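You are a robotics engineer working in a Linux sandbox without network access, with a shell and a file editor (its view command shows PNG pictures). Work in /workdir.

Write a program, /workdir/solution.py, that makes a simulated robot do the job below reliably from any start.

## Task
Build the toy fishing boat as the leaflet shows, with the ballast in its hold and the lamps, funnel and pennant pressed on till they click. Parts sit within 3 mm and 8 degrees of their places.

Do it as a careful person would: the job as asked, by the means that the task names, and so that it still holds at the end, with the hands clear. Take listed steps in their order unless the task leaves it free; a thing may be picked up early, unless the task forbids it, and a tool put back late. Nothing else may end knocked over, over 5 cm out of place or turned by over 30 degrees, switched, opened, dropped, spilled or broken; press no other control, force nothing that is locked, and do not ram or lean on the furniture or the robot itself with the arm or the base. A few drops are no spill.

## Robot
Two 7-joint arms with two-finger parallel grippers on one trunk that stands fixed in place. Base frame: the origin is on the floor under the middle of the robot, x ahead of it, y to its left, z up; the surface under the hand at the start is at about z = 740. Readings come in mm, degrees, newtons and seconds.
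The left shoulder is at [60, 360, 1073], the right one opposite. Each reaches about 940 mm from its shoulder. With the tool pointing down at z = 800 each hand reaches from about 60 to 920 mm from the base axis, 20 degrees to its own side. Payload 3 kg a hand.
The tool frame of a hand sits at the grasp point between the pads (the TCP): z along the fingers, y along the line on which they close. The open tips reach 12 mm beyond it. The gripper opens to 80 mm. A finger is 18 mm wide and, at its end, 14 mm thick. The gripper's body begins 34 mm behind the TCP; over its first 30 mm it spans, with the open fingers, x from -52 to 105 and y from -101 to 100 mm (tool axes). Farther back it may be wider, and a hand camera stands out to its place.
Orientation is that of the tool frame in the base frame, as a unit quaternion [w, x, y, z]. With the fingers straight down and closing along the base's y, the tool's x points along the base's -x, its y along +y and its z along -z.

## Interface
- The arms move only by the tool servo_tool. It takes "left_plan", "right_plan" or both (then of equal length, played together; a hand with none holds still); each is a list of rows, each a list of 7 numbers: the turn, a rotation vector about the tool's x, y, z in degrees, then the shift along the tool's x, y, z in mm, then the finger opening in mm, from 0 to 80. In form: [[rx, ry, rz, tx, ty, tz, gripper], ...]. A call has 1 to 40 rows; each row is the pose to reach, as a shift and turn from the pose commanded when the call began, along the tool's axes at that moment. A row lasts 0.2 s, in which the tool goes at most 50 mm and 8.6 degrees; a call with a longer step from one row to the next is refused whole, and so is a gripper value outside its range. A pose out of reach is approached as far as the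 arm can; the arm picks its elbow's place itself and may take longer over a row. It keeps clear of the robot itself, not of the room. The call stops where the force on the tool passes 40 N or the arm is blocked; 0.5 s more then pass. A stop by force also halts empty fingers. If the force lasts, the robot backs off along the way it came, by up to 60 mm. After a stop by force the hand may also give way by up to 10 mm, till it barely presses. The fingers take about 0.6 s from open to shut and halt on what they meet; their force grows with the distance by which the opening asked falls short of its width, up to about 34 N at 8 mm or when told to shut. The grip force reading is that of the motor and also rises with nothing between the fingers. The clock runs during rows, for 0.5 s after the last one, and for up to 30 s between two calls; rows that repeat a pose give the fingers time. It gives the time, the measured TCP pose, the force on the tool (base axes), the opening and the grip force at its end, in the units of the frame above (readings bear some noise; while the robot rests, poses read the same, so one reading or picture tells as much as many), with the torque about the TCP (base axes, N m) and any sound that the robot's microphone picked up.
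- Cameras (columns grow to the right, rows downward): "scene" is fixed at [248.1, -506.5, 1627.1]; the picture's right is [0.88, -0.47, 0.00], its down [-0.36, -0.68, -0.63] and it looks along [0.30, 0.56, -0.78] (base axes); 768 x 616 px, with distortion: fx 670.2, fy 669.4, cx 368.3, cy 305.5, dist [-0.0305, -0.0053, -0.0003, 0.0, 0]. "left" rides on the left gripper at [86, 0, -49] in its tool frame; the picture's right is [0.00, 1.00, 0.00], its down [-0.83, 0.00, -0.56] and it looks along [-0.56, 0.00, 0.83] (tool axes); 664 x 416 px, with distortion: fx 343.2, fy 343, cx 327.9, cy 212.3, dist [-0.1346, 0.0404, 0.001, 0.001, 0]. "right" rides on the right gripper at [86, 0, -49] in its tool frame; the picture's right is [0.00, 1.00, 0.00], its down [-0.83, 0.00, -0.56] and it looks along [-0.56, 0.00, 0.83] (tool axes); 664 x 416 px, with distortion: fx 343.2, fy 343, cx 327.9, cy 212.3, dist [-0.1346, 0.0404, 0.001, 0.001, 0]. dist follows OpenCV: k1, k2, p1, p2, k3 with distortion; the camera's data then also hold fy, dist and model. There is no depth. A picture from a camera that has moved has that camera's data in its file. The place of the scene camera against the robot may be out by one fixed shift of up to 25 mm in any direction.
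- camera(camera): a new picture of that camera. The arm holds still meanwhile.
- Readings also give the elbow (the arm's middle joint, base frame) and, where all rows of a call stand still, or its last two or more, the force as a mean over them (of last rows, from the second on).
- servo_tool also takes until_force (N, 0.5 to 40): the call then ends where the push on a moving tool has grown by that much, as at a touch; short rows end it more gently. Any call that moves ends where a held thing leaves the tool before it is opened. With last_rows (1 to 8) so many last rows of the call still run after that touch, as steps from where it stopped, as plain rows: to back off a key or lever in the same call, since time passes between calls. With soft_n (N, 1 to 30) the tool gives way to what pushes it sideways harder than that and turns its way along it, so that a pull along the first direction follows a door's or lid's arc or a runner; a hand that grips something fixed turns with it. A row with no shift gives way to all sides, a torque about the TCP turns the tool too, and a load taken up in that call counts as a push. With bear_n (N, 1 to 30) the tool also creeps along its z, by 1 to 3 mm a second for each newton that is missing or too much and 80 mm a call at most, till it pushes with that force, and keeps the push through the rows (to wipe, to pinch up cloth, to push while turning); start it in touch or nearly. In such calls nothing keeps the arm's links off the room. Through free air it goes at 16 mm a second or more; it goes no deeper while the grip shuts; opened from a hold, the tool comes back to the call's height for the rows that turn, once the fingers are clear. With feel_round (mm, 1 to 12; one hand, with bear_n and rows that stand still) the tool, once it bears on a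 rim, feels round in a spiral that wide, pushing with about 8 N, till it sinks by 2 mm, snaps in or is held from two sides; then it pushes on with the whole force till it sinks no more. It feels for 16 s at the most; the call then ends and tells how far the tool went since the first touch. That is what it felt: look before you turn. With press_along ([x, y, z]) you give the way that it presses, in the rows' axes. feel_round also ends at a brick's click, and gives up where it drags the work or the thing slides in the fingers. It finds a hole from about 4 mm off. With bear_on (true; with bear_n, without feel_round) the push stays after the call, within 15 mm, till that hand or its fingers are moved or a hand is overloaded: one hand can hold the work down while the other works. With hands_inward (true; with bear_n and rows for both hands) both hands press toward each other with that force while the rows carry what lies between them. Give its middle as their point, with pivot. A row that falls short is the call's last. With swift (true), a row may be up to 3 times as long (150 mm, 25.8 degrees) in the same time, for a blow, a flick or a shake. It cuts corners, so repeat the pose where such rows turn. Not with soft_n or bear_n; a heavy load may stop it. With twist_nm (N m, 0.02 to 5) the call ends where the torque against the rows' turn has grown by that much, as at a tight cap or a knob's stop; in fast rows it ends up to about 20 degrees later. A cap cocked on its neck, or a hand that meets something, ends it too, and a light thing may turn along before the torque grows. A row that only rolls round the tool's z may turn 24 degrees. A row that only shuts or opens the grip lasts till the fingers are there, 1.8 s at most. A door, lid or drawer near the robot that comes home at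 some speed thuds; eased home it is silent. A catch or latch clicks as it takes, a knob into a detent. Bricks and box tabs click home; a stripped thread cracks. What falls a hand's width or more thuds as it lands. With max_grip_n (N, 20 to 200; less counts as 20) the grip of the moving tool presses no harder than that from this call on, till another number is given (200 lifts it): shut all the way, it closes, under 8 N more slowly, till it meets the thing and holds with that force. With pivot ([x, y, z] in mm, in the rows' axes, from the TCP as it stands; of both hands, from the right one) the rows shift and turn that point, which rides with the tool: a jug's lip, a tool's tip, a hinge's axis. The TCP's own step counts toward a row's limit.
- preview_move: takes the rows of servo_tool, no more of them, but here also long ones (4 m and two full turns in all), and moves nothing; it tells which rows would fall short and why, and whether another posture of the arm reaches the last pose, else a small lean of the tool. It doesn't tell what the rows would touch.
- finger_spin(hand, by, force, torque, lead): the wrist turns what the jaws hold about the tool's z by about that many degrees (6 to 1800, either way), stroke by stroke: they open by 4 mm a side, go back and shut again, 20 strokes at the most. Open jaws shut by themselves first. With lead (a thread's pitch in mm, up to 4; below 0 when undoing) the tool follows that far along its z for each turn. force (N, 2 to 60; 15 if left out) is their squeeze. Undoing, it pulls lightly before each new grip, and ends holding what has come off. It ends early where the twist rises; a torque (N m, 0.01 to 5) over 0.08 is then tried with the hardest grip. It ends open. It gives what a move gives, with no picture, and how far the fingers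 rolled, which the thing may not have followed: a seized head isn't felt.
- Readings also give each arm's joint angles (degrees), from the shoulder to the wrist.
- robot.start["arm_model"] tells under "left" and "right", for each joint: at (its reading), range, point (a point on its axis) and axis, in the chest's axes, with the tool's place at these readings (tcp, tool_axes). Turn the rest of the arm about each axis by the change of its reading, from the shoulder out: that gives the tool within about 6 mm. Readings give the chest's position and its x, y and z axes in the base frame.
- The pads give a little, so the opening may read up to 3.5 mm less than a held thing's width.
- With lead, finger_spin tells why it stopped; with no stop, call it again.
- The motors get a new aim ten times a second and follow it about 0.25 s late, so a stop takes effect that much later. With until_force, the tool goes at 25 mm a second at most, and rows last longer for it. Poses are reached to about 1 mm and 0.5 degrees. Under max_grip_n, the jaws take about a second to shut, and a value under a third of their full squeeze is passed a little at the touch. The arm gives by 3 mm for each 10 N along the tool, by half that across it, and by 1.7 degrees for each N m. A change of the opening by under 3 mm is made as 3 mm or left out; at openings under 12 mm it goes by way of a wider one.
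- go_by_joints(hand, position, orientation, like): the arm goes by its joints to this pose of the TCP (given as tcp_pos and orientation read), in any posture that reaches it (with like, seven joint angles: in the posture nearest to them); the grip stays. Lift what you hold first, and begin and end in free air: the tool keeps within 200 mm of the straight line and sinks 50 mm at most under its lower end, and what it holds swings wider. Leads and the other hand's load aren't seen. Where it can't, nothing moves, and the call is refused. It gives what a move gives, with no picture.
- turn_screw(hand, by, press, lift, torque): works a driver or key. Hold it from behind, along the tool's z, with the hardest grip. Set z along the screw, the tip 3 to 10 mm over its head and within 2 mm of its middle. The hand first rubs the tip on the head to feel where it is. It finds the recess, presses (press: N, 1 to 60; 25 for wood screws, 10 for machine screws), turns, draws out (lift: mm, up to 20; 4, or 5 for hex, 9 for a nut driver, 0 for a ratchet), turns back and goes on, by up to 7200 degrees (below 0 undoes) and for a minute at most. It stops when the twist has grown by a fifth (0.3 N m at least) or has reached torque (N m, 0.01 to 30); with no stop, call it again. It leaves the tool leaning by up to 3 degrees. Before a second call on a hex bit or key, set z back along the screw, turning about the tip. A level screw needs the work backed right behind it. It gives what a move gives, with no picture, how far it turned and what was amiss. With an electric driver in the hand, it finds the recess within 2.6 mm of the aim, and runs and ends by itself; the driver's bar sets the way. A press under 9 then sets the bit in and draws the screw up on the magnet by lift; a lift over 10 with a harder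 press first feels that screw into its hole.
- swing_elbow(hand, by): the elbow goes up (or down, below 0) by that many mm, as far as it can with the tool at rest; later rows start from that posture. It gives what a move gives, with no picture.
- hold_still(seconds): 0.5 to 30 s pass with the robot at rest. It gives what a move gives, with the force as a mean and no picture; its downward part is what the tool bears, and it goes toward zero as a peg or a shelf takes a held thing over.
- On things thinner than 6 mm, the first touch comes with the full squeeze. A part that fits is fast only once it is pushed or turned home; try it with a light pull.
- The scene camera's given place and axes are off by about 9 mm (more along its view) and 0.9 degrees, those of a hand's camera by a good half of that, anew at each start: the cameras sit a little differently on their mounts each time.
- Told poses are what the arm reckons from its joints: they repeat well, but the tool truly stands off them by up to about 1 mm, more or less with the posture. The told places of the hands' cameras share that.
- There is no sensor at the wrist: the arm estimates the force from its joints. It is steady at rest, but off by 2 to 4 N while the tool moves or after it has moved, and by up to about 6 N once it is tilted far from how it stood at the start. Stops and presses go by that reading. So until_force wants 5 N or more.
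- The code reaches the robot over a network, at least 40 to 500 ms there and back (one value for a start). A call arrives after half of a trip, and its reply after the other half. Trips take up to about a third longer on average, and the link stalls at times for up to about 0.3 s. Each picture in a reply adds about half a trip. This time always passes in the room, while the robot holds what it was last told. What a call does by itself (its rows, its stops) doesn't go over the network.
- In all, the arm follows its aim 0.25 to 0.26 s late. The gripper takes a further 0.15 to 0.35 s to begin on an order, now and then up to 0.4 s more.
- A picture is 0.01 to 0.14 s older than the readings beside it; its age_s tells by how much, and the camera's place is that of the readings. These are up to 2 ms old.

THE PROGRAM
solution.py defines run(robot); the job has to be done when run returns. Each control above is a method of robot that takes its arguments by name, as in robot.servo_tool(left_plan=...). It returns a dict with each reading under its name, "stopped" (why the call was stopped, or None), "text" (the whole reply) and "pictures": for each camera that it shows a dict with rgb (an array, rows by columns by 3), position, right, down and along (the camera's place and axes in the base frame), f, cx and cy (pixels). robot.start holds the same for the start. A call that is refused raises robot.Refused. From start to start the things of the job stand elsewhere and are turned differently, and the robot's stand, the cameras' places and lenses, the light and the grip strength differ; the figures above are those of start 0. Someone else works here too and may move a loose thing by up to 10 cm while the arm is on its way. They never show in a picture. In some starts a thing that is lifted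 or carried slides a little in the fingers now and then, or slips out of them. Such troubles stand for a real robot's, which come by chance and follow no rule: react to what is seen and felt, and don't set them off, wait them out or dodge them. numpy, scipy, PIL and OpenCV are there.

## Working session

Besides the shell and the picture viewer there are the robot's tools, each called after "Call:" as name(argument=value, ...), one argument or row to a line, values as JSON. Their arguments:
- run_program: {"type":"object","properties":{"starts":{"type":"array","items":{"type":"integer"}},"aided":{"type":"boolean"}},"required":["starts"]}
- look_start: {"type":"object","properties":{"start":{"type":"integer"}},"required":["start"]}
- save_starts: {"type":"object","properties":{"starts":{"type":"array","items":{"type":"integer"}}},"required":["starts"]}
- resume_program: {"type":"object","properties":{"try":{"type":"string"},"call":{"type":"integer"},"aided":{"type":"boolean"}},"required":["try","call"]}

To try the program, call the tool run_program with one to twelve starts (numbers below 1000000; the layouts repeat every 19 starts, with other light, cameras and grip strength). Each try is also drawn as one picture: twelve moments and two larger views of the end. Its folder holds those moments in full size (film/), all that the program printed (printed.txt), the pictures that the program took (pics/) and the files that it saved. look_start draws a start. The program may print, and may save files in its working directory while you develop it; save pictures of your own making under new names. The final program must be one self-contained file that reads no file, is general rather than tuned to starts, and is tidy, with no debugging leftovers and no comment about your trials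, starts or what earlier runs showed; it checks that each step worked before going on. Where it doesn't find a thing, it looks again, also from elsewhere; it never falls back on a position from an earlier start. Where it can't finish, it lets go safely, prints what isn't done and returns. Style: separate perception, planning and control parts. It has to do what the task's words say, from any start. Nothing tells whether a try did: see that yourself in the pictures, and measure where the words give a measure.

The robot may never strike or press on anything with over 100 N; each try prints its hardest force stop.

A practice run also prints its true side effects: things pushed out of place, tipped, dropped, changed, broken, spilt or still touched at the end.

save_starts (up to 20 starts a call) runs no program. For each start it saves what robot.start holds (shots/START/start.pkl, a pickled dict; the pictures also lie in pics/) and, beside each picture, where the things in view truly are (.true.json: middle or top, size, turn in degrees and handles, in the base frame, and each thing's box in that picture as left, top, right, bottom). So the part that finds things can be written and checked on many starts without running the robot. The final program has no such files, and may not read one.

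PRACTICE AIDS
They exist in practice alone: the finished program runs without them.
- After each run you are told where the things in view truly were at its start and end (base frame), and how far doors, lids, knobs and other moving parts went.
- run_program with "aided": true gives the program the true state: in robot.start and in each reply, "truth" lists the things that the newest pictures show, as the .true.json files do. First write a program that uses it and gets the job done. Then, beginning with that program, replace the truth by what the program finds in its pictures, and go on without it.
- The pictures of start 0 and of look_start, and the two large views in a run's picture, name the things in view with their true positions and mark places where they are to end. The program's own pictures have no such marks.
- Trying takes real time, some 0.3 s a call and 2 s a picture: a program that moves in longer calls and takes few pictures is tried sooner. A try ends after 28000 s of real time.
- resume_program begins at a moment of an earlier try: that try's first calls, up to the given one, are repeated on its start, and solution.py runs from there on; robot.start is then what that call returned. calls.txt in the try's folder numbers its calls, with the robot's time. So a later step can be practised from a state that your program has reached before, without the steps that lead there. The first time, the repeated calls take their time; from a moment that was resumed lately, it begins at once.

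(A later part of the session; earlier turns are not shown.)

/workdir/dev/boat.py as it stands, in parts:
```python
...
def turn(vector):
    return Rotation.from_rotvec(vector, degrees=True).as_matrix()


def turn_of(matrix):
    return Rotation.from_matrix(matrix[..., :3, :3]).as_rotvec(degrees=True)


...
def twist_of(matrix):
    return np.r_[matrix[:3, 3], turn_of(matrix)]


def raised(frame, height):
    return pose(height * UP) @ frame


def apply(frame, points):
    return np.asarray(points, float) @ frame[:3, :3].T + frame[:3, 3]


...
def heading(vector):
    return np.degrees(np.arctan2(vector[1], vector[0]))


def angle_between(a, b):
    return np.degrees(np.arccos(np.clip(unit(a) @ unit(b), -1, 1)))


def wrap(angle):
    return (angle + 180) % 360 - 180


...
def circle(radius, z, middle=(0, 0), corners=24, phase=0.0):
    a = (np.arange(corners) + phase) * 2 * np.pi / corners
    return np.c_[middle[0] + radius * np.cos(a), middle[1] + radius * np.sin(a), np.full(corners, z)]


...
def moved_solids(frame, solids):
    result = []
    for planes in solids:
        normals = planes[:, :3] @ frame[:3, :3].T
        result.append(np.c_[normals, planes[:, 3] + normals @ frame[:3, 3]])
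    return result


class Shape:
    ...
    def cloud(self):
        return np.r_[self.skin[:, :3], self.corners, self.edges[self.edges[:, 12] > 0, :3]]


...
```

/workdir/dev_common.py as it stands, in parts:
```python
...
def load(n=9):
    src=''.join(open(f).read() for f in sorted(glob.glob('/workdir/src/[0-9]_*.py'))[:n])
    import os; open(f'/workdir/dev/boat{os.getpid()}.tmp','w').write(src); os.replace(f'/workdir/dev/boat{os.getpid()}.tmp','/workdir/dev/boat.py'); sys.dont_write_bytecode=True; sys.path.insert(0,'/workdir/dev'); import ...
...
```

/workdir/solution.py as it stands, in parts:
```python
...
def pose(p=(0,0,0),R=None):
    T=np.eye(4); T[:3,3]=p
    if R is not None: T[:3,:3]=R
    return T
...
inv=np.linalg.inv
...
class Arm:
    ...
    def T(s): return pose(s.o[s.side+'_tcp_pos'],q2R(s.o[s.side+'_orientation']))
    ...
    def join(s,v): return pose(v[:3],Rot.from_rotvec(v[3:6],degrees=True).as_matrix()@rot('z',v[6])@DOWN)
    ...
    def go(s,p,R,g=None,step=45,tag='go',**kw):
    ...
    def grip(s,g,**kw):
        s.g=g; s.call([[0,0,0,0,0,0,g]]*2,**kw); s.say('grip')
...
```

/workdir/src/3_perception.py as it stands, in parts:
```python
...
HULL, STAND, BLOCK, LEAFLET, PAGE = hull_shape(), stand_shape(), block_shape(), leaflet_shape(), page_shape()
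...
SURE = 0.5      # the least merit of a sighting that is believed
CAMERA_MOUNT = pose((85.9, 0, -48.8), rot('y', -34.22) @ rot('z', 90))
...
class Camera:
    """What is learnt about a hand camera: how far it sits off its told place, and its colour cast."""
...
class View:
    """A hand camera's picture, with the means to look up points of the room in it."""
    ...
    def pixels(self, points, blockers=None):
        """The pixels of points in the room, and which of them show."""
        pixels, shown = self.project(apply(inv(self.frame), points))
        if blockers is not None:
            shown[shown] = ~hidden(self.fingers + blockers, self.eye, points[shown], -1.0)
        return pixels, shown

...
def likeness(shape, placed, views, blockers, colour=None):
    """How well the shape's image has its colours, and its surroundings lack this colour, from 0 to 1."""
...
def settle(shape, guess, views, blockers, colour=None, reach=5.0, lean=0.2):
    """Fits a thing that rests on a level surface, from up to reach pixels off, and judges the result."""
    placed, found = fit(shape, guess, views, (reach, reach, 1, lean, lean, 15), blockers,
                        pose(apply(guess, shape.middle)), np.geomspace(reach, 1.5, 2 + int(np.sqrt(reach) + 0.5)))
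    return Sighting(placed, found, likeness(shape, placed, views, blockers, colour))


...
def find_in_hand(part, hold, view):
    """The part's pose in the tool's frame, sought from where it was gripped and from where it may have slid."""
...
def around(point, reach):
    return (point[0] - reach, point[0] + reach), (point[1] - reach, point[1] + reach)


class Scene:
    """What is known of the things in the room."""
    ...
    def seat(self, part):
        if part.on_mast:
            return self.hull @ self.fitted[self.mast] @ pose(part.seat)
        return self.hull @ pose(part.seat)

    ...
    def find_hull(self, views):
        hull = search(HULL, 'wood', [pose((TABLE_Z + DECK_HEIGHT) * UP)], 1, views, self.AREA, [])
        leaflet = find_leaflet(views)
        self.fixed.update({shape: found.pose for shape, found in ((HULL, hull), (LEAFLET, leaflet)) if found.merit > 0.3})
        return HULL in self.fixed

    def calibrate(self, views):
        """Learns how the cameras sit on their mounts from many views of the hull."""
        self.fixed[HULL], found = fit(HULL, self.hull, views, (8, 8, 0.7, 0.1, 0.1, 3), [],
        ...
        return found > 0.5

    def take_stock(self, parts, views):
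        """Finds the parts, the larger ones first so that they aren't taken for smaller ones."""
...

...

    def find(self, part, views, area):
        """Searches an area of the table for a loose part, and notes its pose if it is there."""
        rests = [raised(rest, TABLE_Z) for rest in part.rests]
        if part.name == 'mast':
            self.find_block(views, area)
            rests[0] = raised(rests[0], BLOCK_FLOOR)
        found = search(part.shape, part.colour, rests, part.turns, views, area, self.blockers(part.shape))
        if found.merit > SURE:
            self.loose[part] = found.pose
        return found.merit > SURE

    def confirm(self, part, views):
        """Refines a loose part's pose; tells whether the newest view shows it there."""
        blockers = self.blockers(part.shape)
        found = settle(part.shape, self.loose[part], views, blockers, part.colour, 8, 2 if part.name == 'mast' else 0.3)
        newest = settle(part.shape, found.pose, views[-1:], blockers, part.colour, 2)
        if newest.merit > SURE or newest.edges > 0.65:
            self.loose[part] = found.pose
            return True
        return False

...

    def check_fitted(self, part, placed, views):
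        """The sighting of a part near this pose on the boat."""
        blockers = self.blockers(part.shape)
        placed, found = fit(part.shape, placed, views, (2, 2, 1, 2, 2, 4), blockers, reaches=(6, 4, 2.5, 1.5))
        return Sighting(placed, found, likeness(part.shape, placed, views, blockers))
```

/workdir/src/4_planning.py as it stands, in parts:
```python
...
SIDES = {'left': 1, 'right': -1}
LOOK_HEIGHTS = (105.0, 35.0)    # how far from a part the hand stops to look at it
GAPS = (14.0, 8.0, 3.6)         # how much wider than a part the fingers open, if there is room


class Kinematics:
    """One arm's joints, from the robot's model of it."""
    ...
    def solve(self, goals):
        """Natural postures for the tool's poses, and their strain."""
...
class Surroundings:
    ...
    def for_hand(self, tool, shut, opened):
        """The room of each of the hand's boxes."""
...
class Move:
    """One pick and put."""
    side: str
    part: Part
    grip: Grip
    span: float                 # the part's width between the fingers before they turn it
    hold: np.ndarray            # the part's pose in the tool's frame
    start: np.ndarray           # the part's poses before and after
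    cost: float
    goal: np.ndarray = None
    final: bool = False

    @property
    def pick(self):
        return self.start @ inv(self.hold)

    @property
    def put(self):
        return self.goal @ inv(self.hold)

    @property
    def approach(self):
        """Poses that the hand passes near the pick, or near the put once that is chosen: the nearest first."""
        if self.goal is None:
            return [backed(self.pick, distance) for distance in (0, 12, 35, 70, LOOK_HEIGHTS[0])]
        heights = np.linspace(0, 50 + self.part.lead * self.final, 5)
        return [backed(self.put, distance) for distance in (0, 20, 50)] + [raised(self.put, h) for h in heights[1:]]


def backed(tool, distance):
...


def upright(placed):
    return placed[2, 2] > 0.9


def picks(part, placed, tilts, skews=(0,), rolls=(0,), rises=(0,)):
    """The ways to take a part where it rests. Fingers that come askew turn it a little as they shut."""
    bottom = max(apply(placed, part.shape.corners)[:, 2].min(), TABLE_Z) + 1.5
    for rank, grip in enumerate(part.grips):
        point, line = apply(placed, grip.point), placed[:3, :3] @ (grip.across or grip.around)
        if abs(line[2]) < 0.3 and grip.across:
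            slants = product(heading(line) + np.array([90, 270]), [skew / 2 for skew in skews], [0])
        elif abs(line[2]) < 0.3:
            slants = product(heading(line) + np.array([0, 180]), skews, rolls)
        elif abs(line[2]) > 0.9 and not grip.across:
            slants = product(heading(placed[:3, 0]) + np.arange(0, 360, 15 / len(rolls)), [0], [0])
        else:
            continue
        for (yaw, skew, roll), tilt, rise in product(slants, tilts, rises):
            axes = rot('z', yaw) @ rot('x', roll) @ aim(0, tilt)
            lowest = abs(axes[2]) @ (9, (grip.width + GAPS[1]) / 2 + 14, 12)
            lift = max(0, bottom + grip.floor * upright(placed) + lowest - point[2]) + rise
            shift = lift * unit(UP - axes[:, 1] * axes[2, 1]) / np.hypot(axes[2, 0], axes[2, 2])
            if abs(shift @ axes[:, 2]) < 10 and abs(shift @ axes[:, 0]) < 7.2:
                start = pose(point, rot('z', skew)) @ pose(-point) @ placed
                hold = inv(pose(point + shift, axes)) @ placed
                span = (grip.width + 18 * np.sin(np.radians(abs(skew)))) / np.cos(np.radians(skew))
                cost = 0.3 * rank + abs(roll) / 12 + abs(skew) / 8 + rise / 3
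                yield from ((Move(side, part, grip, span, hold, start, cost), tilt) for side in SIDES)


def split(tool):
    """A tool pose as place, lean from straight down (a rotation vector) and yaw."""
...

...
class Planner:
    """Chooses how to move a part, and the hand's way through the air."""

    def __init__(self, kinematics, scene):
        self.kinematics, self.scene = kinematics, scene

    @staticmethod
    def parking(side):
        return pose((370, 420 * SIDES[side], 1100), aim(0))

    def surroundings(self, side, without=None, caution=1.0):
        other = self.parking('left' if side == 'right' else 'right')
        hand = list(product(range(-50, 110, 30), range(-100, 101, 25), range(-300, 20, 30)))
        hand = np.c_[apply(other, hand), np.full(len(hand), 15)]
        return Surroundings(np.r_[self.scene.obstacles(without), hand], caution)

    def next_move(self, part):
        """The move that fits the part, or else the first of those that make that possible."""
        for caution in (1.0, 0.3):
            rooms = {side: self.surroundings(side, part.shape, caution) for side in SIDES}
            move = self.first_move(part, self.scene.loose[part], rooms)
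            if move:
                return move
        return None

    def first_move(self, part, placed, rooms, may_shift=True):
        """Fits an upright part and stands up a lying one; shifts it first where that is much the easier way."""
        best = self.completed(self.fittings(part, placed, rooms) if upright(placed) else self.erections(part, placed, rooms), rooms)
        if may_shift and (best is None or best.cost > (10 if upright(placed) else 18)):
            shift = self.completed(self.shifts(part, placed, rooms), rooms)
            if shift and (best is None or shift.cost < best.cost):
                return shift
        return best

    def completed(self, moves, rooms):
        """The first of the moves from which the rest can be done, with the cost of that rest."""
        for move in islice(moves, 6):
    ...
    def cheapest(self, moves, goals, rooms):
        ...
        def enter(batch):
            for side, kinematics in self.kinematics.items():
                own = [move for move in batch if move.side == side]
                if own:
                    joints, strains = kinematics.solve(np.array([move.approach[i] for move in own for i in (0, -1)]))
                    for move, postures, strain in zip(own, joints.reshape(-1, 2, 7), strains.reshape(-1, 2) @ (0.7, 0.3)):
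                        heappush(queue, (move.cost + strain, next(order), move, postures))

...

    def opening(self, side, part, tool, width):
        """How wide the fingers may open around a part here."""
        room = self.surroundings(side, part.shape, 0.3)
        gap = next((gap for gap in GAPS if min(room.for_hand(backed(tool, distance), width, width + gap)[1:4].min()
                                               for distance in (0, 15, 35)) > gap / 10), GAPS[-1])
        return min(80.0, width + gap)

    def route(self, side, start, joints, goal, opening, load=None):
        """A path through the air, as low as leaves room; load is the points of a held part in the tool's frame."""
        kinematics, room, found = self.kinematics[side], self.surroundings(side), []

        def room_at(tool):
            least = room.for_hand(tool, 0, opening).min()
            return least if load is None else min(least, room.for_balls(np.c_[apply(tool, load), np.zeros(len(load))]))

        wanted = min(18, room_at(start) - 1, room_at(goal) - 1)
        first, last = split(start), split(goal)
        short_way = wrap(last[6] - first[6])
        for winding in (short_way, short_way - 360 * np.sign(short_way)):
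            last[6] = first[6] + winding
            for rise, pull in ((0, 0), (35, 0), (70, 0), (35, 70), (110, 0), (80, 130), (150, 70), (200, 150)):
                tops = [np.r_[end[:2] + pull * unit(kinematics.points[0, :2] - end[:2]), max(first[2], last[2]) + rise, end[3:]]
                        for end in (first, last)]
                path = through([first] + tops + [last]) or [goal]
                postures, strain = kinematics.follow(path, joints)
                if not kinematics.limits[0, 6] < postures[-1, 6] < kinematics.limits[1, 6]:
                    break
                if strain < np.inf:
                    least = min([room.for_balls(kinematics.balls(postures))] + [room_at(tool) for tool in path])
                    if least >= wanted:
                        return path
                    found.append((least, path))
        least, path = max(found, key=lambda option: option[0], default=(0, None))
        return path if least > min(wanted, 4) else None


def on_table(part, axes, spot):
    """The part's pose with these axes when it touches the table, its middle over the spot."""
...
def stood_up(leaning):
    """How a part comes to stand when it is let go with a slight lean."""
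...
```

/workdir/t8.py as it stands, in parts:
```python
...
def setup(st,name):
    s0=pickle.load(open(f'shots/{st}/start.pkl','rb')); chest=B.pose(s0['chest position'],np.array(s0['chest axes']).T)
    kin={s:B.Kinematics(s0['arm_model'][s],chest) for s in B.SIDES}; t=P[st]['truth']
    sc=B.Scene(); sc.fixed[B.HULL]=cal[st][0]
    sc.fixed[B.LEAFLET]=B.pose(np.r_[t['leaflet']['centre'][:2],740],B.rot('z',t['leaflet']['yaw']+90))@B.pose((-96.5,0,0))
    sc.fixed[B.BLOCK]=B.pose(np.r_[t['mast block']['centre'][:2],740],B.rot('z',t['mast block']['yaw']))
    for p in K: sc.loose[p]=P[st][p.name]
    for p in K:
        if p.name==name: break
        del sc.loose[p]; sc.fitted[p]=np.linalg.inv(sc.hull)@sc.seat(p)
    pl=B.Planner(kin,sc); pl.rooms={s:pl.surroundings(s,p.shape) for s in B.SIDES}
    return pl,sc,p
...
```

```bash
cd /workdir && cat run_survey.py; python3 - <<'E'
from dev_common import *
for st in range(19):
    s=pickle.load(open(f'shots/{st}/start.pkl','rb')); print(st,s['left_tcp_pos'],s['right_tcp_pos'],s['left_orientation'],s['right_orientation'],s['chest position'])
S=pickle.load(open('data/s0.pkl','rb'))
for s in S: print(s['tag'],s['side'],s['o'][s['side']+'_tcp_pos'],s['o'][s['side']+'_orientation'],s['o'][s['side']+'_joint angles'])
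print(S[0]['o']['text'])
E
tail -25 runs/014_start2/log.txt | cut -c1-420
```

```text
def run(robot):
    R=Arm(robot,'right'); L=Arm(robot,'left')
    h=np.array(truth(robot.start)['toy hull']['centre']); h[2]=798
    for a in (L,R): a.go([400,400*a.sg,1080],DOWN)
    for a in (L,R):
        s=a.sg
        for x,dy,t in ((430,300,15),(690,300,15),(690,80,15),(430,60,15)):
            a.go([x,h[1]+s*dy,1070],ori(0,t)); a.shot('survey')
        for yaw,tilt,dy,g in ((0,0,0,80),(s*45,-10,20,80),(-s*90,0,0,30),(-s*170,30,0,30),(-s*100,30,0,80),(-s*30,15,0,10)):
            a.look(h+[0,s*dy,0],yaw,250,tilt,'cal',g)
        a.go([400,400*s,1080],DOWN,80)
    save()
0 [482.2, 338.9, 1042.6] [406.7, -54.1, 1079.9] [0.0, 0.0, 1.0, 0.0] [0.0, 0.0, 1.0, 0.0] [-0.0, 0.0, 1073.1]
1 [616.8, 242.6, 1028.9] [568.1, -199.7, 1039.9] [0.0, 0.0, 1.0, 0.0] [0.0, 0.0, 1.0, 0.0] [0.1, -0.1, 1073.1]
2 [475.2, 231.2, 1027.5] [582.9, -260.9, 1053.8] [-0.001, 0.001, 1.0, 0.001] [-0.001, -0.001, 1.0, 0.0] [0.1, 0.1, 1073.2]
3 [530.2, 216.7, 1018.9] [499.9, -276.8, 1086.0] [0.001, 0.0, 1.0, 0.0] [0.0, 0.0, 1.0, 0.0] [0.1, -0.1, 1072.8]
4 [602.0, 230.3, 1007.0] [477.3, -260.8, 1017.0] [0.0, -0.001, 1.0, 0.0] [0.001, -0.001, 1.0, 0.0] [-0.0, -0.1, 1072.9]
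5 [539.8, 269.3, 1065.8] [499.4, -202.2, 1103.7] [0.0, 0.0, 1.0, 0.0] [0.0, -0.001, 1.0, 0.0] [0.0, 0.1, 1073.0]
6 [487.5, 288.6, 1086.8] [495.3, -144.4, 1006.0] [0.001, 0.0, 1.0, 0.0] [0.0, 0.0, 1.0, 0.0] [-0.1, 0.1, 1073.1]
7 [616.9, 277.2, 1020.6] [538.7, -157.5, 1042.2] [0.0, 0.0, 1.0, 0.0] [0.0, 0.0, 1.0, -0.001] [-0.1, 0.1, 1073.0]
8 [520.8, 235.9, 1094.3] [605.3, -221.1, 1106.4] [0.0, 0.0, 1.0, 0.0] [0.0, 0.0, 1.0, 0.0] [0.0, 0.1, 1073.2]
9 [569.2, 178.8, 1105.2] [627.2, -308.5, 1026.4] [0.0, -0.001, 1.0, 0.0] [0.0, -0.001, 1.0, 0.0] [-0.0, -0.0, 1072.9]
10 [631.8, 227.6, 1083.9] [505.7, -171.9, 1016.5] [0.0, -0.001, 1.0, 0.0] [0.0, 0.0, 1.0, 0.0] [0.1, 0.0, 1073.1]
11 [586.2, 166.7, 1012.3] [544.1, -322.6, 1037.9] [0.0, -0.001, 1.0, 0.0] [0.0, 0.0, 1.0, 0.0] [-0.0, -0.2, 1073.0]
12 [536.2, 263.0, 1044.3] [640.0, -281.1, 1006.5] [0.0, 0.0, 1.0, 0.0] [0.0, -0.001, 1.0, 0.0] [0.0, -0.0, 1073.0]
13 [550.4, 268.8, 1025.1] [577.1, -162.4, 1106.3] [0.0, -0.002, 1.0, 0.0] [0.0, 0.0, 1.0, 0.0] [0.1, 0.0, 1073.1]
14 [469.0, 261.9, 1063.1] [563.3, -229.3, 1030.7] [-0.001, -0.001, 1.0, 0.0] [0.0, 0.0, 1.0, 0.0] [0.1, -0.0, 1073.1]
15 [546.1, 371.2, 1022.4] [504.0, -140.9, 1015.1] [0.0, 0.0, 1.0, 0.0] [0.0, 0.0, 1.0, 0.0] [-0.0, 0.0, 1073.0]
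16 [555.9, 321.3, 1084.7] [546.3, -171.6, 1089.8] [-0.001, 0.001, 1.0, 0.001] [0.0, 0.0, 1.0, 0.0] [-0.1, -0.1, 1073.0]
17 [511.8, 221.1, 1036.6] [498.0, -189.8, 1056.7] [-0.001, 0.0, 1.0, 0.0] [0.0, -0.001, 1.0, 0.0] [0.0, -0.0, 1072.8]
18 [579.4, 233.0, 1094.3] [595.3, -331.2, 1015.7] [0.0, 0.0, 1.0, 0.0] [0.0, -0.001, 1.0, 0.0] [0.1, -0.1, 1072.9]
survey left [429.6, 399.8, 1070.1] [-0.129, 0.0, 0.992, 0.003] [-1.5, -21.6, -3.5, 139.1, -2.9, 77.2, -3.6]
survey left [690.3, 400.6, 1069.2] [-0.131, 0.0, 0.991, -0.001] [-1.0, 25.2, -3.0, 81.7, 0.4, 88.2, -4.0]
survey left [690.0, 179.0, 1070.3] [-0.131, 0.001, 0.991, 0.0] [12.2, 30.1, 3.5, 74.0, 2.2, 90.5, 15.2]
survey left [430.4, 160.3, 1070.9] [-0.131, 0.0, 0.991, -0.001] [16.6, -13.8, 8.4, 131.7, 8.5, 75.8, 21.4]
cal left [555.7, 100.3, 955.4] [0.0, -0.001, 1.0, 0.001] [17.7, 10.5, 10.2, 123.5, -2.7, 46.2, 29.8]
cal left [553.4, 62.2, 945.3] [0.079, -0.383, 0.92, 0.031] [28.0, 13.1, 5.1, 121.9, -15.4, 43.8, 89.2]
cal left [610.5, 154.3, 957.3] [-0.001, 0.708, 0.706, 0.002] [3.1, 15.1, 18.2, 117.4, -6.5, 48.4, -65.2]
cal left [577.6, 94.2, 962.3] [-0.022, 0.963, 0.083, 0.255] [8.8, 8.6, 18.8, 131.2, -53.2, 25.2, -97.5]
cal left [604.7, 67.7, 961.9] [-0.166, 0.738, 0.623, 0.2] [22.2, 27.0, 15.8, 98.3, -35.2, 74.3, -46.9]
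cal left [600.6, 106.5, 965.3] [-0.127, 0.257, 0.957, 0.032] [15.5, 23.5, 11.3, 100.3, -5.5, 71.8, -1.2]
survey right [430.6, -199.5, 1070.1] [-0.13, -0.001, 0.992, -0.002] [25.3, -16.3, -4.0, 134.4, 4.3, 75.9, 20.0]
survey right [690.6, -201.6, 1069.3] [-0.13, -0.001, 0.991, -0.001] [20.5, 29.1, -10.0, 76.0, 7.5, 90.1, 10.0]
survey right [689.2, -0.7, 1070.8] [-0.131, 0.001, 0.991, 0.001] [27.1, 57.7, 1.2, 26.8, 6.4, 108.6, 29.4]
survey right [430.4, 40.4, 1069.8] [-0.131, 0.001, 0.991, 0.001] [33.8, 6.0, 10.3, 109.7, 9.8, 75.3, 40.9]
cal right [556.0, 99.6, 956.3] [0.002, 0.001, 1.0, -0.001] [36.7, 28.8, 7.2, 95.6, -4.4, 55.8, 45.6]
cal right [553.1, 137.5, 945.3] [0.079, 0.381, 0.921, -0.033] [50.1, 34.2, -3.3, 88.4, -9.3, 58.2, 97.3]
cal right [610.0, 46.0, 956.7] [0.001, 0.707, -0.707, 0.0] [18.9, 31.8, 21.0, 92.9, -12.9, 57.9, -46.0]
cal right [577.8, 105.8, 962.4] [0.022, 0.962, -0.085, 0.259] [26.8, 27.8, 21.4, 102.7, -52.1, 44.7, -89.2]
cal right [603.9, 131.6, 961.9] [0.168, 0.74, -0.62, 0.198] [45.0, 63.1, 11.1, 35.6, -32.5, 102.0, -49.4]
cal right [600.9, 94.4, 964.8] [-0.127, -0.257, 0.958, -0.034] [31.7, 46.5, 12.5, 62.9, -6.1, 86.2, 12.8]
clock: 4.9
left_tcp_pos: [429.6, 399.8, 1070.1]
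left_orientation: [-0.129, 0.0, 0.992, 0.003]
left_force: [-1.4, -0.2, 1.1]
left_torque: [0.02, -0.12, 0.07]
left_width: 79.9
left_grip_force: 0.0
left_joint angles: [-1.5, -21.6, -3.5, 139.1, -2.9, 77.2, -3.6]
left_elbow: [20.0, 364.0, 1397.0]
right_tcp_pos: [399.7, -400.1, 1080.0]
right_orientation: [0.0, 0.0, 1.0, 0.0]
right_force: [-1.2, 0.6, 0.9]
right_torque: [0.26, -0.01, 0.17]
right_width: 79.9
right_grip_force: 0.1
right_joint angles: [13.0, -39.8, -17.8, 152.4, -12.3, 66.6, 4.1]
right_elbow: [-72.1, -417.1, 1366.1]
left joints allow a turn about the tool's z of: [260.0, -130.0]
chest position: [-0.0, 0.1, 1073.1]
chest axes: [[1.0, -0.0001, 0.0], [0.0001, 1.0, -0.0001], [0.0, 0.0001, 1.0]]
go right 51.5 [ 399.7 -300.4  899.5] err [-0.3 -0.4 -0.5] [0.31 0.1  0.22] F [3.8, 1.3, -0.9] w 13.3 27.9 q [-59.7, -12.6, 89.8, 152.1, -35.7, 59.5, -35.8] []
go right 53.0 [ 400.  -299.9  769.7] err [ 0.   0.1 -0.3] [0.13 0.22 0.08] F [2.0, 0.5, 0.4] w 13.3 27.9 q [-94.8, -38.5, 130.1, 148.6, -18.3, 37.4, -38.5] []
shift right 57.0 [ 400.8 -299.5  755.7] err [0.8 0.4 8. ] [-0.15 -0.    0.  ] F [2.6, 1.0, 1.4] w 13.3 28.0 q [-96.6, -41.0, 132.4, 147.5, -17.0, 35.9, -38.3] ["stopped in row 17 (right hand): the force on the tool changed by as much as was asked; the commanded pose now lies on the row's line, as far along as the tool got"]
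grip right 58.6 [ 400.3 -299.9  755.7]  F [2.4, 1.0, -0.5] w 26.4 0.0 q [-96.6, -41.0, 132.4, 147.6, -17.0, 35.8, -38.3] []
shift right 60.7 [ 399.6 -300.2  875.3] err [-0.7 -0.3 -0.4] [0. 0. 0.] F [4.0, 0.9, -1.0] w 26.4 0.0 q [-72.2, -19.0, 103.3, 152.2, -30.7, 53.9, -37.6] []
go right 62.9 [ 400.5 -299.9  880.1] err [0.5 0.1 0.1] [-0.08 -0.24 -0.32] F [1.8, 1.0, 0.3] w 26.4 0.0 q [-19.1, -13.1, 33.3, 165.8, 16.2, 25.9, -90.8] []
go right 66.2 [ 399.5 -306.2  829.8] err [-0.5  0.8 -0.2] [-0.34  0.11  0.34] F [2.4, 0.8, -0.3] w 30.2 0.0 q [-36.4, -0.1, 45.4, 165.9, -0.6, 14.3, 9.4] []
go right 68.0 [ 400.1 -306.5  756.3] err [0.1 0.5 0.3] [ 0.34 -0.11 -0.11] F [3.4, 2.5, 0.1] w 30.2 0.2 q [-15.8, 20.2, 11.7, 157.6, -56.0, 4.4, 51.2] []
go right 69.0 [ 400.  -307.9  756.4] err [ 0.  -0.9  0.4] [ 0.11  0.23 -0.23] F [3.2, 1.8, -0.7] w 30.2 0.1 q [-16.6, 20.1, 12.5, 157.6, -55.0, 5.2, 50.3] []
grip right 70.4 [ 400.  -307.9  756.4]  F [3.2, 1.7, -0.8] w 13.3 28.4 q [-16.6, 20.1, 12.5, 157.6, -55.0, 5.2, 50.3] []
go right 72.3 [ 399.1 -306.4  919.3] err [-0.9  0.6 -0.7] [ 0.23 -0.11  0.11] F [3.1, 1.7, 0.3] w 13.3 28.0 q [-30.6, -25.8, 45.7, 164.2, 30.5, 38.4, -12.7] []
go right 75.8 [567.5  43.8 911.9] err [-0.31  0.14 -1.4 ] [-0.13 -0.32  0.33] F [1.0, 1.9, 0.6] w 13.3 28.1 q [-1.6, 37.5, 46.0, 102.8, -33.2, 54.0, 103.5] []
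go right 77.0 [567.7  43.5 838. ] err [-0.11 -0.16 -0.3 ] [ 0.09  0.21 -0.18] F [3.3, 0.7, -0.4] w 13.3 28.4 q [1.5, 44.7, 41.3, 102.4, -38.3, 48.1, 106.6] []
go right 78.0 [567.5  43.7 826.3] err [-0.31  0.04  1.  ] [-0.41 -0.08 -0.18] F [0.5, 1.1, 0.5] w 13.3 28.1 q [2.6, 45.7, 40.1, 102.1, -39.3, 47.3, 107.3] []
go right 79.1 [567.5  43.7 825.4] err [-0.31  0.04  0.1 ] [0.13 0.32 0.33] F [1.2, 1.9, 0.8] w 13.3 28.2 q [2.2, 46.0, 40.3, 102.1, -39.0, 47.1, 106.5] []
shift right 82.8 [568.1  44.3 814.5] err [0.6 0.6 9.1] [-0.11  0.04  0.  ] F [1.3, 2.2, 0.2] w 13.3 27.9 q [3.0, 47.0, 39.3, 101.6, -39.5, 46.3, 106.7] ["stopped in row 15 (right hand): the force on the tool changed by as much as was asked; the commanded pose now lies on the row's line, as far along as the tool got"]
shift right 84.5 [568.1  44.3 814.5] err [ 0.  0. 20.] [0. 0. 0.] F [1.7, 2.7, 0.5] w 13.3 27.8 q [3.1, 47.0, 39.2, 101.6, -39.4, 46.2, 106.6] ["stopped in row 6 (right hand): the force on the tool changed by as much as was asked; the commanded pose now lies on the row's line, as far along as the tool got"]
shift right 86.4 [568.   44.4 814.5] err [-0.1  0.1 20. ] [0. 0. 0.] F [2.2, 1.3, 0.8] w 13.3 28.1 q [3.2, 46.9, 39.1, 101.6, -39.3, 46.2, 106.6] ["stopped in row 7 (right hand): the force on the tool changed by as much as was asked; the commanded pose now lies on the row's line, as far along as the tool got"]
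shift right 89.0 [567.9  44.  813.3] err [-0.1 -0.4 18.8] [ 0.06 -0.15 -0.  ] F [3.5, 2.5, -0.2] w 13.3 28.6 q [3.5, 46.9, 38.7, 101.7, -39.2, 45.9, 106.6] ['heard: snap', "stopped in row 10 (right hand): the force on the tool changed by as much as was asked; the commanded pose now lies on the row's line, as far along as the tool got"]
shift right 91.5 [567.9  44.  813.3] err [ 0.  0. 20.] [0. 0. 0.] F [3.6, 1.9, 0.5] w 13.3 28.0 q [3.7, 46.7, 38.5, 101.8, -39.0, 45.8, 106.5] ["stopped in row 10 (right hand): the force on the tool changed by as much as was asked; the commanded pose now lies on the row's line, as far along as the tool got"]
shift right 94.6 [567.9  44.1 813.3] err [ 0.   0.1 20. ] [0. 0. 0.] F [3.1, 1.8, 1.0] w 13.3 27.7 q [3.9, 46.6, 38.2, 101.8, -38.7, 45.6, 106.3] ["stopped in row 12 (right hand): the force on the tool changed by as much as was asked; the commanded pose now lies on the row's line, as far along as the tool got"]
shift right 98.0 [567.8  44.  813.1] err [-0.1 -0.1 19.8] [0. 0. 0.] F [1.8, 1.8, 0.5] w 13.3 28.1 q [4.1, 46.5, 37.9, 101.8, -38.4, 45.5, 106.2] ["stopped in row 14 (right hand): the force on the tool changed by as much as was asked; the commanded pose now lies on the row's line, as far along as the tool got"]
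shift right 100.7 [567.4  44.4 814.4] err [-0.4  0.4 -2.7] [-0.02  0.26  0.  ] F [3.9, 2.0, -5.4] w 13.3 28.4 q [4.1, 46.4, 38.1, 101.7, -38.0, 45.8, 105.9] []
grip right 103.0 [567.2  44.7 814.1]  F [1.4, 2.8, 0.6] w 24.4 0.0 q [4.2, 46.4, 38.0, 101.7, -38.0, 45.8, 105.9] []
shift right 104.2 [566.7  44.1 896.6] err [-0.5 -0.6  2.5] [ 0.08 -0.41 -0.11] F [1.3, 2.4, 0.9] w 24.4 0.0 q [0.9, 37.6, 42.5, 103.3, -31.5, 51.6, 102.5] []
```

```bash
cd /workdir && cat > src/5_control.py <<'E'
# ======================================================================================
# Control
# ======================================================================================

TOUCH = 7.0     # the force at which a guarded move ends


class Setback(Exception):
    """A step has not worked; its part is to be looked for and tried again."""


def line(start, goal, step):
    """Tool poses along the straight way to a goal."""
    shift, swing = goal[:3, 3] - start[:3, 3], turn_of(goal @ inv(start))
    rows = int(np.ceil(max(norm(shift) / step, norm(swing) / min(7, step), 1)))
    return [pose(start[:3, 3] + share * shift, turn(share * swing) @ start[:3, :3])
            for share in np.arange(1, rows + 1) / rows]


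class Arm:
    """One arm, with its gripper and its camera."""
    ROWS = 24

    def __init__(self, robot, side):
        self.robot, self.side, self.camera = robot, side, Camera()
        self.bias = np.zeros(3)     # the tool's place as pictures tell it, less its reading
        self.opening = 80.0
        self.clicked = False
        self.note(robot.start)

    def note(self, reply):
        w, x, y, z = reply[f'{self.side}_orientation']
        self.reading = np.array(reply[f'{self.side}_tcp_pos'], float)
        self.tool = pose(self.reading + self.bias, Rotation.from_quat([x, y, z, w]).as_matrix())
        self.joints = np.array(reply[f'{self.side}_joint angles'], float)
        self.width, self.stopped = reply[f'{self.side}_width'], reply.get('stopped')
        self.clicked |= any(word in row for row in reply.get('text', '').splitlines() if row.startswith('heard')
                            for word in ('snap', 'click'))

    def look(self):
        view = View(self.robot.camera(camera=self.side)['pictures'][self.side], self.camera, self.width + 0.6)
        self.tool, self.bias = view.tool, view.tool[:3, 3] - self.reading
        return view

    def play(self, path, **options):
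        """Takes the tool through the poses; tells whether it got to the last without a stop."""
        poses = [self.tool] + path + path[-1:]
        for first in range(0, len(poses) - 1, self.ROWS):
            steps = inv(poses[first]) @ np.array(poses[first + 1:first + 1 + self.ROWS])
            rows = np.c_[turn_of(steps), steps[:, :3, 3], np.full(len(steps), self.opening)]
            try:
                self.note(self.robot.servo_tool(**{f'{self.side}_plan': rows.tolist()}, **options))
            except self.robot.Refused as refusal:
                raise Setback(f'a move was refused: {refusal}') from None
            if self.stopped:
                return False
        return True

    def follow(self, path):
        """Goes along a path that is meant to be free."""
        if not self.play(path):
            raise Setback(f'the {self.side} arm was stopped: {self.stopped}')
        if norm(self.tool[:3, 3] - path[-1][:3, 3]) > 12:
            raise Setback(f'the {self.side} arm fell short')

    def move(self, goal, step=25.0):
        self.follow(line(self.tool, goal, step))

    def adjust(self, goal, within=0.45):
        """Goes to a near pose, and corrects what the arm is left off it."""
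        for _ in range(4):
            if norm(self.tool[:3, 3] - goal[:3, 3]) < within and norm(turn_of(goal @ inv(self.tool))) < 0.7:
                break
            self.move(goal, 12)

    def feel(self, path, force=TOUCH):
        """Goes along a path till the tool meets something; tells whether it did."""
        return not self.play(path, until_force=force)

    def set_opening(self, opening):
        self.opening = float(np.clip(opening, 0, 80))
        self.play([self.tool])

    def reset_posture(self, joints):
        """Takes up a posture that leaves the tool where it is."""
        x, y, z, w = Rotation.from_matrix(self.tool[:3, :3]).as_quat()
        try:
            self.note(self.robot.go_by_joints(hand=self.side, position=self.reading.tolist(),
                                              orientation=[w, x, y, z], like=joints.tolist()))
        except self.robot.Refused:
            return False
        return True


E
cat > src/6_job.py <<'E'
# ======================================================================================
# The job
# ======================================================================================

class Builder:
    """Looks the table over, then fits one part after another."""
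    TRIES = 9

    def __init__(self, robot):
        chest = pose(robot.start['chest position'], np.array(robot.start['chest axes']).T)
        self.arms = {side: Arm(robot, side) for side in SIDES}
        self.parts, self.scene = kit(), Scene()
        self.planner = Planner({side: Kinematics(robot.start['arm_model'][side], chest) for side in SIDES}, self.scene)

    def build(self):
        """Does the job; gives the parts that are not on the boat."""
        self.survey()
        for part in self.parts:
            if not self.install(part):
                break
        for arm in self.arms.values():
            self.park(arm)
        return [part for part in self.parts if part not in self.scene.fitted]

    # Getting about

    def travel(self, arm, goal, load=None):
        path = self.planner.route(arm.side, arm.tool, arm.joints, goal, max(arm.opening, arm.width), load)
        if path is None:
            raise Setback('there is no free way')
        arm.follow(path)

    def park(self, arm):
        parking = self.planner.parking(arm.side)
        if norm(arm.tool[:3, 3] - parking[:3, 3]) > 20:
            self.travel(arm, parking)
        if self.planner.twisted(arm.joints):
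            arm.reset_posture(self.planner.kinematics[arm.side].solve(parking[None])[0][0])

    def ready(self, side):
        """The arm of this side, in a natural posture and with the other out of its way."""
        for arm in self.arms.values():
            if arm.side != side or self.planner.twisted(arm.joints):
                self.park(arm)
        return self.arms[side]

    # Looking

    def look_from(self, side, tools):
        """Views from those of the tool poses that can be reached."""
        arm, views = self.ready(side), []
        arm.opening = 80.0
        for tool in tools:
            try:
                self.travel(arm, tool)
            except Setback:
                continue
            views.append(arm.look())
        return views

    def overview(self):
        return [view for side in SIDES for view in self.look_from(side, self.planner.overlooks(side))]

    def survey(self):
        views = self.overview()
        if not self.scene.find_hull(views):
            raise Setback('the hull is not to be seen')
        for side in reversed(SIDES):
            views += self.look_from(side, self.planner.hull_views(side))
        self.scene.calibrate(views)
        self.scene.take_stock(self.parts, views)

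    def locate(self, part, near):
        """Looks for a loose part around a place, and then all over the table."""
        self.scene.loose.pop(part, None)
        if near is not None:
            side = 'left' if near[1] > self.scene.hull[1, 3] / 2 else 'right'
            if self.scene.find(part, self.look_from(side, self.planner.views_around(side, near)), around(near, 170)):
                return
        if not self.scene.find(part, self.overview(), Scene.AREA):
            raise Setback(f'the {part.name} is not to be seen')

    # Handling

    def install(self, part):
        """Gets a part onto the boat, by as many moves as that takes; tells whether it is there."""
        setbacks, doubtful, near = 0, part not in self.scene.loose, None
        for _ in range(2 * self.TRIES):
            try:
                if doubtful:
                    self.locate(part, near)
                doubtful, near = False, self.scene.loose[part][:3, 3]
                move = self.planner.next_move(part)
                if move is None:
                    raise Setback('there is no way to take it')
                arm = self.ready(move.side)
                move = self.take(arm, move)
                if move and move.final:
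                    self.fit(arm, move)
                    return True
                if move:
                    self.put_down(arm, move)
            except Setback as setback:
                print(f'{part.name}: {setback}')
                setbacks, doubtful = setbacks + 1, True
                if setbacks == self.TRIES or any(arm.opening == 0 for arm in self.arms.values()):
                    break
        return False

    def sight(self, arm, move):
        """Looks at the part on the way down to it; gives the move as it now has to be, or None if it needs a new plan."""
        part, scene, views = move.part, self.scene, []
        planned = scene.loose[part]
        for height in LOOK_HEIGHTS:
            if views:
                arm.move(backed(move.pick, height))
            else:
                self.travel(arm, backed(move.pick, height))
            before = scene.loose[part]
            views.append(arm.look())
            scene.refresh(views[-1], part)
            if not scene.recognise(part, views):
                raise Setback('it is not where it was')
            move = replace(move, start=move.start @ inv(before) @ scene.loose[part])
            if differs(part, planned, scene.loose[part]):
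                return None
        return move

    def take(self, arm, move):
        """Picks the part up; gives the move with the hold that it has, or None if it needs a new plan."""
        part = move.part
        arm.opening = self.planner.opening(move, move.pick, move.span)
        move = self.sight(arm, move)
        if move is None:
            return None
        arm.adjust(backed(move.pick, LOOK_HEIGHTS[1]), 1.0)
        arm.feel(line(arm.tool, backed(move.pick, 6), 4) + line(backed(move.pick, 6), move.pick, 1.5))
        if norm(arm.tool[:3, 3] - move.pick[:3, 3]) > 3:
            self.retreat(arm)
            raise Setback('the fingers met something on the way down')
        arm.set_opening(0)
        if not move.grip.width - 3.5 < arm.width < move.span + 2:
            arm.set_opening(move.span + GAPS[1])
            self.retreat(arm)
            raise Setback('the fingers did not shut on it')
        move = replace(move, hold=centred(inv(arm.tool) @ move.start, move.grip))
        del self.scene.loose[part]
        arm.move(raised(arm.tool, 30), 8)
        return move

    def retreat(self, arm, distance=55):
        arm.follow(line(arm.tool, backed(arm.tool, 15), 5) + line(backed(arm.tool, 15), backed(arm.tool, distance), 20))

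    def let_go(self, arm, move):
        arm.set_opening(self.planner.opening(move, arm.tool, arm.width + 0.6))
        self.retreat(arm)

    def check_hold(self, arm, move):
        """Looks at the held part; gives the move with its hold as seen, and the view."""
        view = arm.look()
        held = find_in_hand(move.part, move.hold, view)
        if held.merit > 0.4:
            move = replace(move, hold=held.pose)
        view.fingers += moved_solids(view.tool @ move.hold, move.part.shape.solids)
        return move, view

    def put_down(self, arm, move):
        part = move.part
        self.travel(arm, raised(move.put, 30), move.load)
        near = raised(move.put, 6)
        arm.feel(line(arm.tool, near, 4) + line(near, raised(move.put, -3), 1), 5)
        placed = arm.tool @ move.hold
        self.let_go(arm, move)
        self.scene.loose[part] = stood_up(placed) if upright(placed) else on_table(part, placed[:3, :3], apply(placed, part.shape.middle)[:2])

    def align(self, arm, move, height, views):
        """Looks at the held part and at its seat, and brings the part to this height over it."""
        move, view = self.check_hold(arm, move)
        views.append(view)
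        spin = inv(self.scene.seat(move.part)) @ move.goal
        if not self.scene.track_hull(views, move.part.on_mast):
            raise Setback('the boat is not where it was')
        move = replace(move, goal=self.scene.seat(move.part) @ spin)
        arm.adjust(raised(move.put, height), 0.45 if height < move.part.lead + 10 else 3)
        return move

    def fit(self, arm, move):
        """Brings the held part to its seat, presses it home and lets go."""
        part, views = move.part, []
        self.travel(arm, raised(move.put, part.lead + 35), move.load)
        move = self.align(arm, move, part.lead + 4, views)
        for attempt, offset in enumerate(PECKS):
            if attempt < 2:
                move = self.align(arm, move, part.lead + 4, views)
            target = pose(offset) @ move.put
            arm.adjust(raised(target, part.lead + 4))
            arm.clicked = False
            arm.feel(line(raised(target, part.lead + 4), raised(target, -5), 1.5))
            if self.height_over_seat(arm, move) < 2.5 + 1.5 * part.snaps:
                break
            arm.move(raised(arm.tool, part.lead + 4 - self.height_over_seat(arm, move)), 4)
        else:
            raise Setback('it does not go onto its seat')
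        for force in (16, 22, 28) if part.snaps else ():
            if not arm.clicked:
                arm.feel(line(arm.tool, raised(arm.tool, -12), 1), force)
        if part.snaps and not arm.clicked:
            raise Setback('it does not click')
        placed = arm.tool @ move.hold
        self.let_go(arm, move)
        seen = self.scene.check_fitted(part, placed, [arm.look()])
        self.scene.fitted[part] = inv(self.scene.hull) @ (seen.pose if part.name == 'mast' else move.goal)

    @staticmethod
    def height_over_seat(arm, move):
        return (arm.tool @ move.hold)[2, 3] - move.goal[2, 3]


def run(robot):
    try:
        missing = [part.name for part in Builder(robot).build()]
    except Setback as setback:
        missing = [f'the whole boat ({setback})']
    print('Not done: ' + ', '.join(missing) if missing else 'The boat is built.')
E
python3 - <<'E'
s=open('src/4_planning.py').read()
s=s.replace('''GAPS = (14.0, 8.0, 3.6)         # how much wider than a part the fingers open, if there is room
''','''GAPS = (14.0, 8.0, 3.6)         # how much wider than a part the fingers open, if there is room
PECKS = np.r_[np.zeros((2, 3)), circle(1.0, 0, corners=4), circle(1.6, 0, corners=6, phase=0.5), circle(2.6, 0, corners=8)]
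''')
s=s.replace('''    @property
    def approach(self):''','''    @property
    def load(self):
        return apply(self.hold, self.part.shape.cloud[::7])

    @property
    def approach(self):''')
s=s.replace('''def picks(''','''def differs(part, a, b):
    """Whether two poses of a part are so far apart that a plan for one won't do for the other."""
    shift = norm(apply(a, part.shape.middle) - apply(b, part.shape.middle))
    return shift > 8 or norm(turn_of(a @ inv(b))) > 10


def centred(hold, grip):
    """The hold once the fingers have pushed the part to their middle."""
    return pose((0, -apply(hold, grip.point)[1], 0)) @ hold


def looking_at(point, yaw, tilt, distance):
    """The tool's pose from which its camera sees a point straight ahead."""
    return pose(point, aim(yaw, tilt)) @ inv(CAMERA_MOUNT @ pose((0, 0, distance)))._shift


def picks(''',1).replace('''    return pose(point, aim(yaw, tilt)) @ inv(CAMERA_MOUNT @ pose((0, 0, distance)))._shift''','''    return pose(point, aim(yaw, tilt)) @ pose(-apply(CAMERA_MOUNT, (0, 0, distance)))''')
s=s.replace('''    def surroundings(self''','''    @staticmethod
    def twisted(joints):
        return abs(joints[2]) > 50 or abs(joints[4]) > 110 or joints[5] < 5

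    @staticmethod
    def overlooks(side):
        """Tool poses from which the camera sees this side's half of the table."""
        places = {'left': ((430, 350), (690, 350), (670, 130), (430, 110)),
                  'right': ((430, -280), (690, -280), (660, -60), (430, -20))}
        return [pose((x, y, 1070), aim(0, 15)) for x, y in places[side]]

    def hull_views(self, side):
        return [looking_at(self.scene.hull[:3, 3], yaw * SIDES[side], tilt, 250)
                for yaw, tilt in ((45, -10), (-90, 0), (-170, 30))]

    def views_around(self, side, point):
        """A few reachable tool poses from which the camera sees the table around a point."""
        tools = np.array([looking_at(np.r_[point[:2], TABLE_Z], yaw, tilt, 330)
                          for tilt, yaw in product((25, 5, -15), (0, -60, 60, -120, 120))])
        room, (joints, strains) = self.surroundings(side), self.kinematics[side].solve(tools)
        return [tool for tool, strain in zip(tools, strains) if strain < 5 and room.for_hand(tool, 0, 80).min() > 15][:3]

    def surroundings(self''',1)
a=s.index("    def opening(self"); b=s.index("    def route(self")
s=s[:a]+'''    def opening(self, move, tool, width):
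        """How wide the fingers may open around the part, with the tool at this pose."""
        room = self.surroundings(move.side, move.part.shape, 0.3)
        gap = next((gap for gap in GAPS if min(room.for_hand(backed(tool, distance), width, width + gap)[1:4].min()
                                               for distance in (0, 15, 35)) > gap / 10), GAPS[-1])
        return min(80.0, width + gap)

'''+s[b:]
s=s.replace('''                        heappush(queue, (move.cost + strain, next(order), move, postures))''','''                        across = max(-SIDES[side] * move.approach[0][1, 3] - 120, 0) / 80
                        heappush(queue, (move.cost + strain + across, next(order), move, postures))''')
open('src/4_planning.py','w').write(s)

s=open('src/3_perception.py').read()
a=s.index("    def confirm(self"); b=s.index("    def check_fitted(self")
s=s[:a]+'''    def recognise(self, part, views):
        """Refines a loose part's pose, or finds it anew nearby; tells whether the newest view shows it."""
        blockers, known = self.blockers(part.shape), self.loose[part]
        found = settle(part.shape, known, views, blockers, part.colour, 8, 2 if part.name == 'mast' else 0.3)
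        newest = settle(part.shape, found.pose, views[-1:], blockers, part.colour, 2)
        if newest.merit < 0.7 and newest.edges < 0.75 or len(views) == 1 and part.sides:
            if self.find(part, views[-1:], around(apply(known, part.shape.middle), 130), newest.merit + 0.05):
                del views[:-1]
                return True
        self.loose[part] = found.pose
        return newest.merit > SURE or newest.edges > 0.65

    def refresh(self, view, besides):
        """Follows up the other loose parts if they aren't where this view should show them."""
        for part, placed in list(self.loose.items()):
            middle, blockers = apply(placed, part.shape.middle), self.blockers(part.shape)
            if part is not besides and view.pixels(apply(placed, part.shape.corners), blockers)[1].mean() > 0.7:
                if likeness(part.shape, placed, [view], blockers) < 0.25:
                    self.find(part, [view], around(middle, 150), 0.62)

    def track_hull(self, views, with_mast=False):
        """Refines the hull's pose, and the mast's on it, as these views show them."""
        hull, found = fit(HULL, self.hull, views, (2, 2, 1, 0.2, 0.2, 0.5), self.blockers(HULL), reaches=(6, 4, 2.5, 1.5))
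        if found > 0.4:
            self.fixed[HULL] = hull
        if with_mast:
            mast, found = fit(self.mast.shape, self.hull @ self.fitted[self.mast], views, (0.7, 0.7, 0.3, 2, 2, 0.1),
                              self.blockers(self.mast.shape), reaches=(10, 6, 4, 2.5, 1.5))
            self.fitted[self.mast] = inv(self.hull) @ mast
        return found > 0.4

'''+s[b:]
s=s.replace('''    def find(self, part, views, area):''','''    def find(self, part, views, area, least=SURE):''')
s=s.replace('''        if found.merit > SURE:
            self.loose[part] = found.pose
        return found.merit > SURE
''','''        if found.merit > max(least, SURE):
            self.loose[part] = found.pose
        return found.merit > max(least, SURE)
''')
open('src/3_perception.py','w').write(s)
E
cat > dev/wrap.py <<'E'


# ---- development wrapper (not part of the final file) ----
import pickle as _pickle, time as _time, traceback as _tb, builtins as _bi
np.set_printoptions(suppress=True, linewidth=220, precision=2)
_S = dict(clock=0, calls=0, truth={}, pics=[], t0=_time.time())
def _log(*a):
    with open('log.txt', 'a') as f: _bi.print(f"{_S['calls']:4d} {_S['clock']:6.1f}", *a, file=f)
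def print(*a):
    _log('PRINT', *a); _bi.print(*a)
def _yt(T): return f"{T[:3,3].round(1)} y{heading(-T[:3,0]):.0f} t{np.degrees(np.arcsin(T[2,0])):.0f}"
_NAMES={'ballast':'ballast weight','lifebuoy':'toy lifebuoy','funnel':'ship funnel','roof':'wheelhouse roof'}
def _err(part, T):
    t = _S['truth'].get(_NAMES.get(part.name, part.name))
    if not t: return ''
    return f"ERR {apply(T, part.shape.middle) - t['centre']} tilt {t['tilt']}/{angle_between(T[:3,2],UP):.0f} yaw {t['yaw']}/{heading(T[:3,0]):.0f}"
class _Robot:
    def __init__(s, r): s.r = r; s.start = r.start; s.Refused = r.Refused
    def __getattr__(s, name):
        def call(**kw):
            try: o = getattr(s.r, name)(**kw)
            except s.r.Refused as e:
                _log('REFUSED', name, e); raise
            _S['calls'] += 1; _S['clock'] = o.get('clock', _S['clock'])
            if name == 'camera':
                _S['truth'] = {t['name']: t for t in o.get('truth') or []}
            else:
                side = kw.get('hand') or ('left' if 'left_plan' in kw else 'right')
                extra = [l[:110] for l in o['text'].split('\n') if not l.startswith(('left_', 'right_', 'chest', 'clock')) and 'joints allow' not in l]
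                _log('  ', name[:5], side[0], len(kw.get(side + '_plan', ())), kw.get('until_force', ''), o[side + '_tcp_pos'], 'F', o[side + '_force'], 'w', o[side + '_width'], 'q', np.round(o[side + '_joint angles']).astype(int), *extra)
            return o
        return call
def _hook(owner, name, after):
    f = owner[name] if isinstance(owner, dict) else getattr(owner, name)
    def g(*a, **k):
        t = _time.time(); r = f(*a, **k); m = after(r, *a, **k)
        if m is not None: _log(name, m, f'({_time.time() - t:.1f}s)')
        return r
    owner.__setitem__(name, g) if isinstance(owner, dict) else setattr(owner, name, g)
_G = globals()
_hook(Planner, 'next_move', lambda m, s, p: f"== {p.name} " + (f"{m.side} cost {m.cost:.1f} w{m.grip.width} {_yt(m.pick)} > {_yt(m.put)} final {m.final}" if m else 'NONE'))
_hook(Planner, 'route', lambda r, s, side, a, q, b, *x: f"{side} to {_yt(b)} " + (f"rows {len(r)} top {max(t[2,3] for t in r):.0f}" if r else 'NONE'))
_hook(Scene, 'recognise', lambda r, s, p, v: f"{p.name} {r} {s.loose[p][:3,3]} {_err(p, s.loose[p])}")
_hook(Scene, 'find', lambda r, s, p, v, *a: f"{p.name} {r} " + (f"{s.loose[p][:3,3]} up {s.loose[p][2,2]:.1f}" if r else ''))
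_hook(Scene, 'calibrate', lambda r, s, v: f"{r} {s.hull[:3,3]} {heading(s.hull[:3,0]):.2f} " + str([c.error for c in dict.fromkeys(x.camera for x in v)]))
_hook(Scene, 'track_hull', lambda r, s, v, m=False: f"{r} {s.hull[:3,3]} {heading(s.hull[:3,0]):.2f} " + (str(twist_of(s.fitted[s.mast])) if m else ''))
_hook(Scene, 'check_fitted', lambda r, s, p, T, v: f"{p.name} e{r.edges:.2f} c{r.colours:.2f} off seat {twist_of(inv(s.seat(p)) @ r.pose)} {_err(p, r.pose)}")
_hook(_G, 'find_in_hand', lambda r, p, h, v: f"{p.name} e{r.edges:.2f} c{r.colours:.2f} change {r.pose[:3,3] - h[:3,3]} {turn_of(r.pose @ inv(h))} {_err(p, v.tool @ r.pose)}")
_hook(_G, 'settle', lambda r, sh, g, v, b, c=None, reach=5, lean=0: f"e{r.edges:.2f} c{r.colours:.2f}" if reach == 2 else None)
_h = Builder.height_over_seat
Builder.height_over_seat = staticmethod(lambda arm, move: (_log('over seat', (arm.tool @ move.hold)[:3, 3] - move.goal[:3, 3]), _h(arm, move))[1])
def _looked(v, arm):
    b = _S.get('builder'); sc = b.scene
    _S['pics'].append(dict(call=_S['calls'], side=arm.side, width=arm.width, error=arm.camera.error.copy(), cast=arm.camera.cast, truth=_S['truth'],
        hull=sc.fixed.get(HULL), block=sc.fixed.get(BLOCK), leaflet=sc.fixed.get(LEAFLET), loose={p.name: T for p, T in sc.loose.items()}, fitted={p.name: T for p, T in sc.fitted.items()}))
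    return arm.side[0]
_hook(Arm, 'look', _looked)
_hook(Builder, '__init__', lambda r, s, robot: _S.update(builder=s))
_run = run
def run(robot):
    try: _run(_Robot(robot))
    except Exception:
        print(_tb.format_exc()[-1500:])
    finally:
        _pickle.dump(_S['pics'], open('pics.pkl', 'wb')); print(f"calls {_S['calls']} pictures {len(_S['pics'])} clock {_S['clock']} real {_time.time() - _S['t0']:.0f}")
E
cat > build.sh <<'E'
#!/bin/bash
cd /workdir
cat src/[0-9]_*.py > solution.py
[ "$1" = final ] || cat dev/wrap.py >> solution.py
[ -n "$2" ] && cat $2 >> solution.py
python3 -c "import ast;ast.parse(open('/workdir/solution.py').read())" && wc -l solution.py
E
chmod +x build.sh; ./build.sh; python3 -m pyflakes solution.py 2>&1 | head
```

```text
1712 solution.py
python3.13: No module named pyflakes
```

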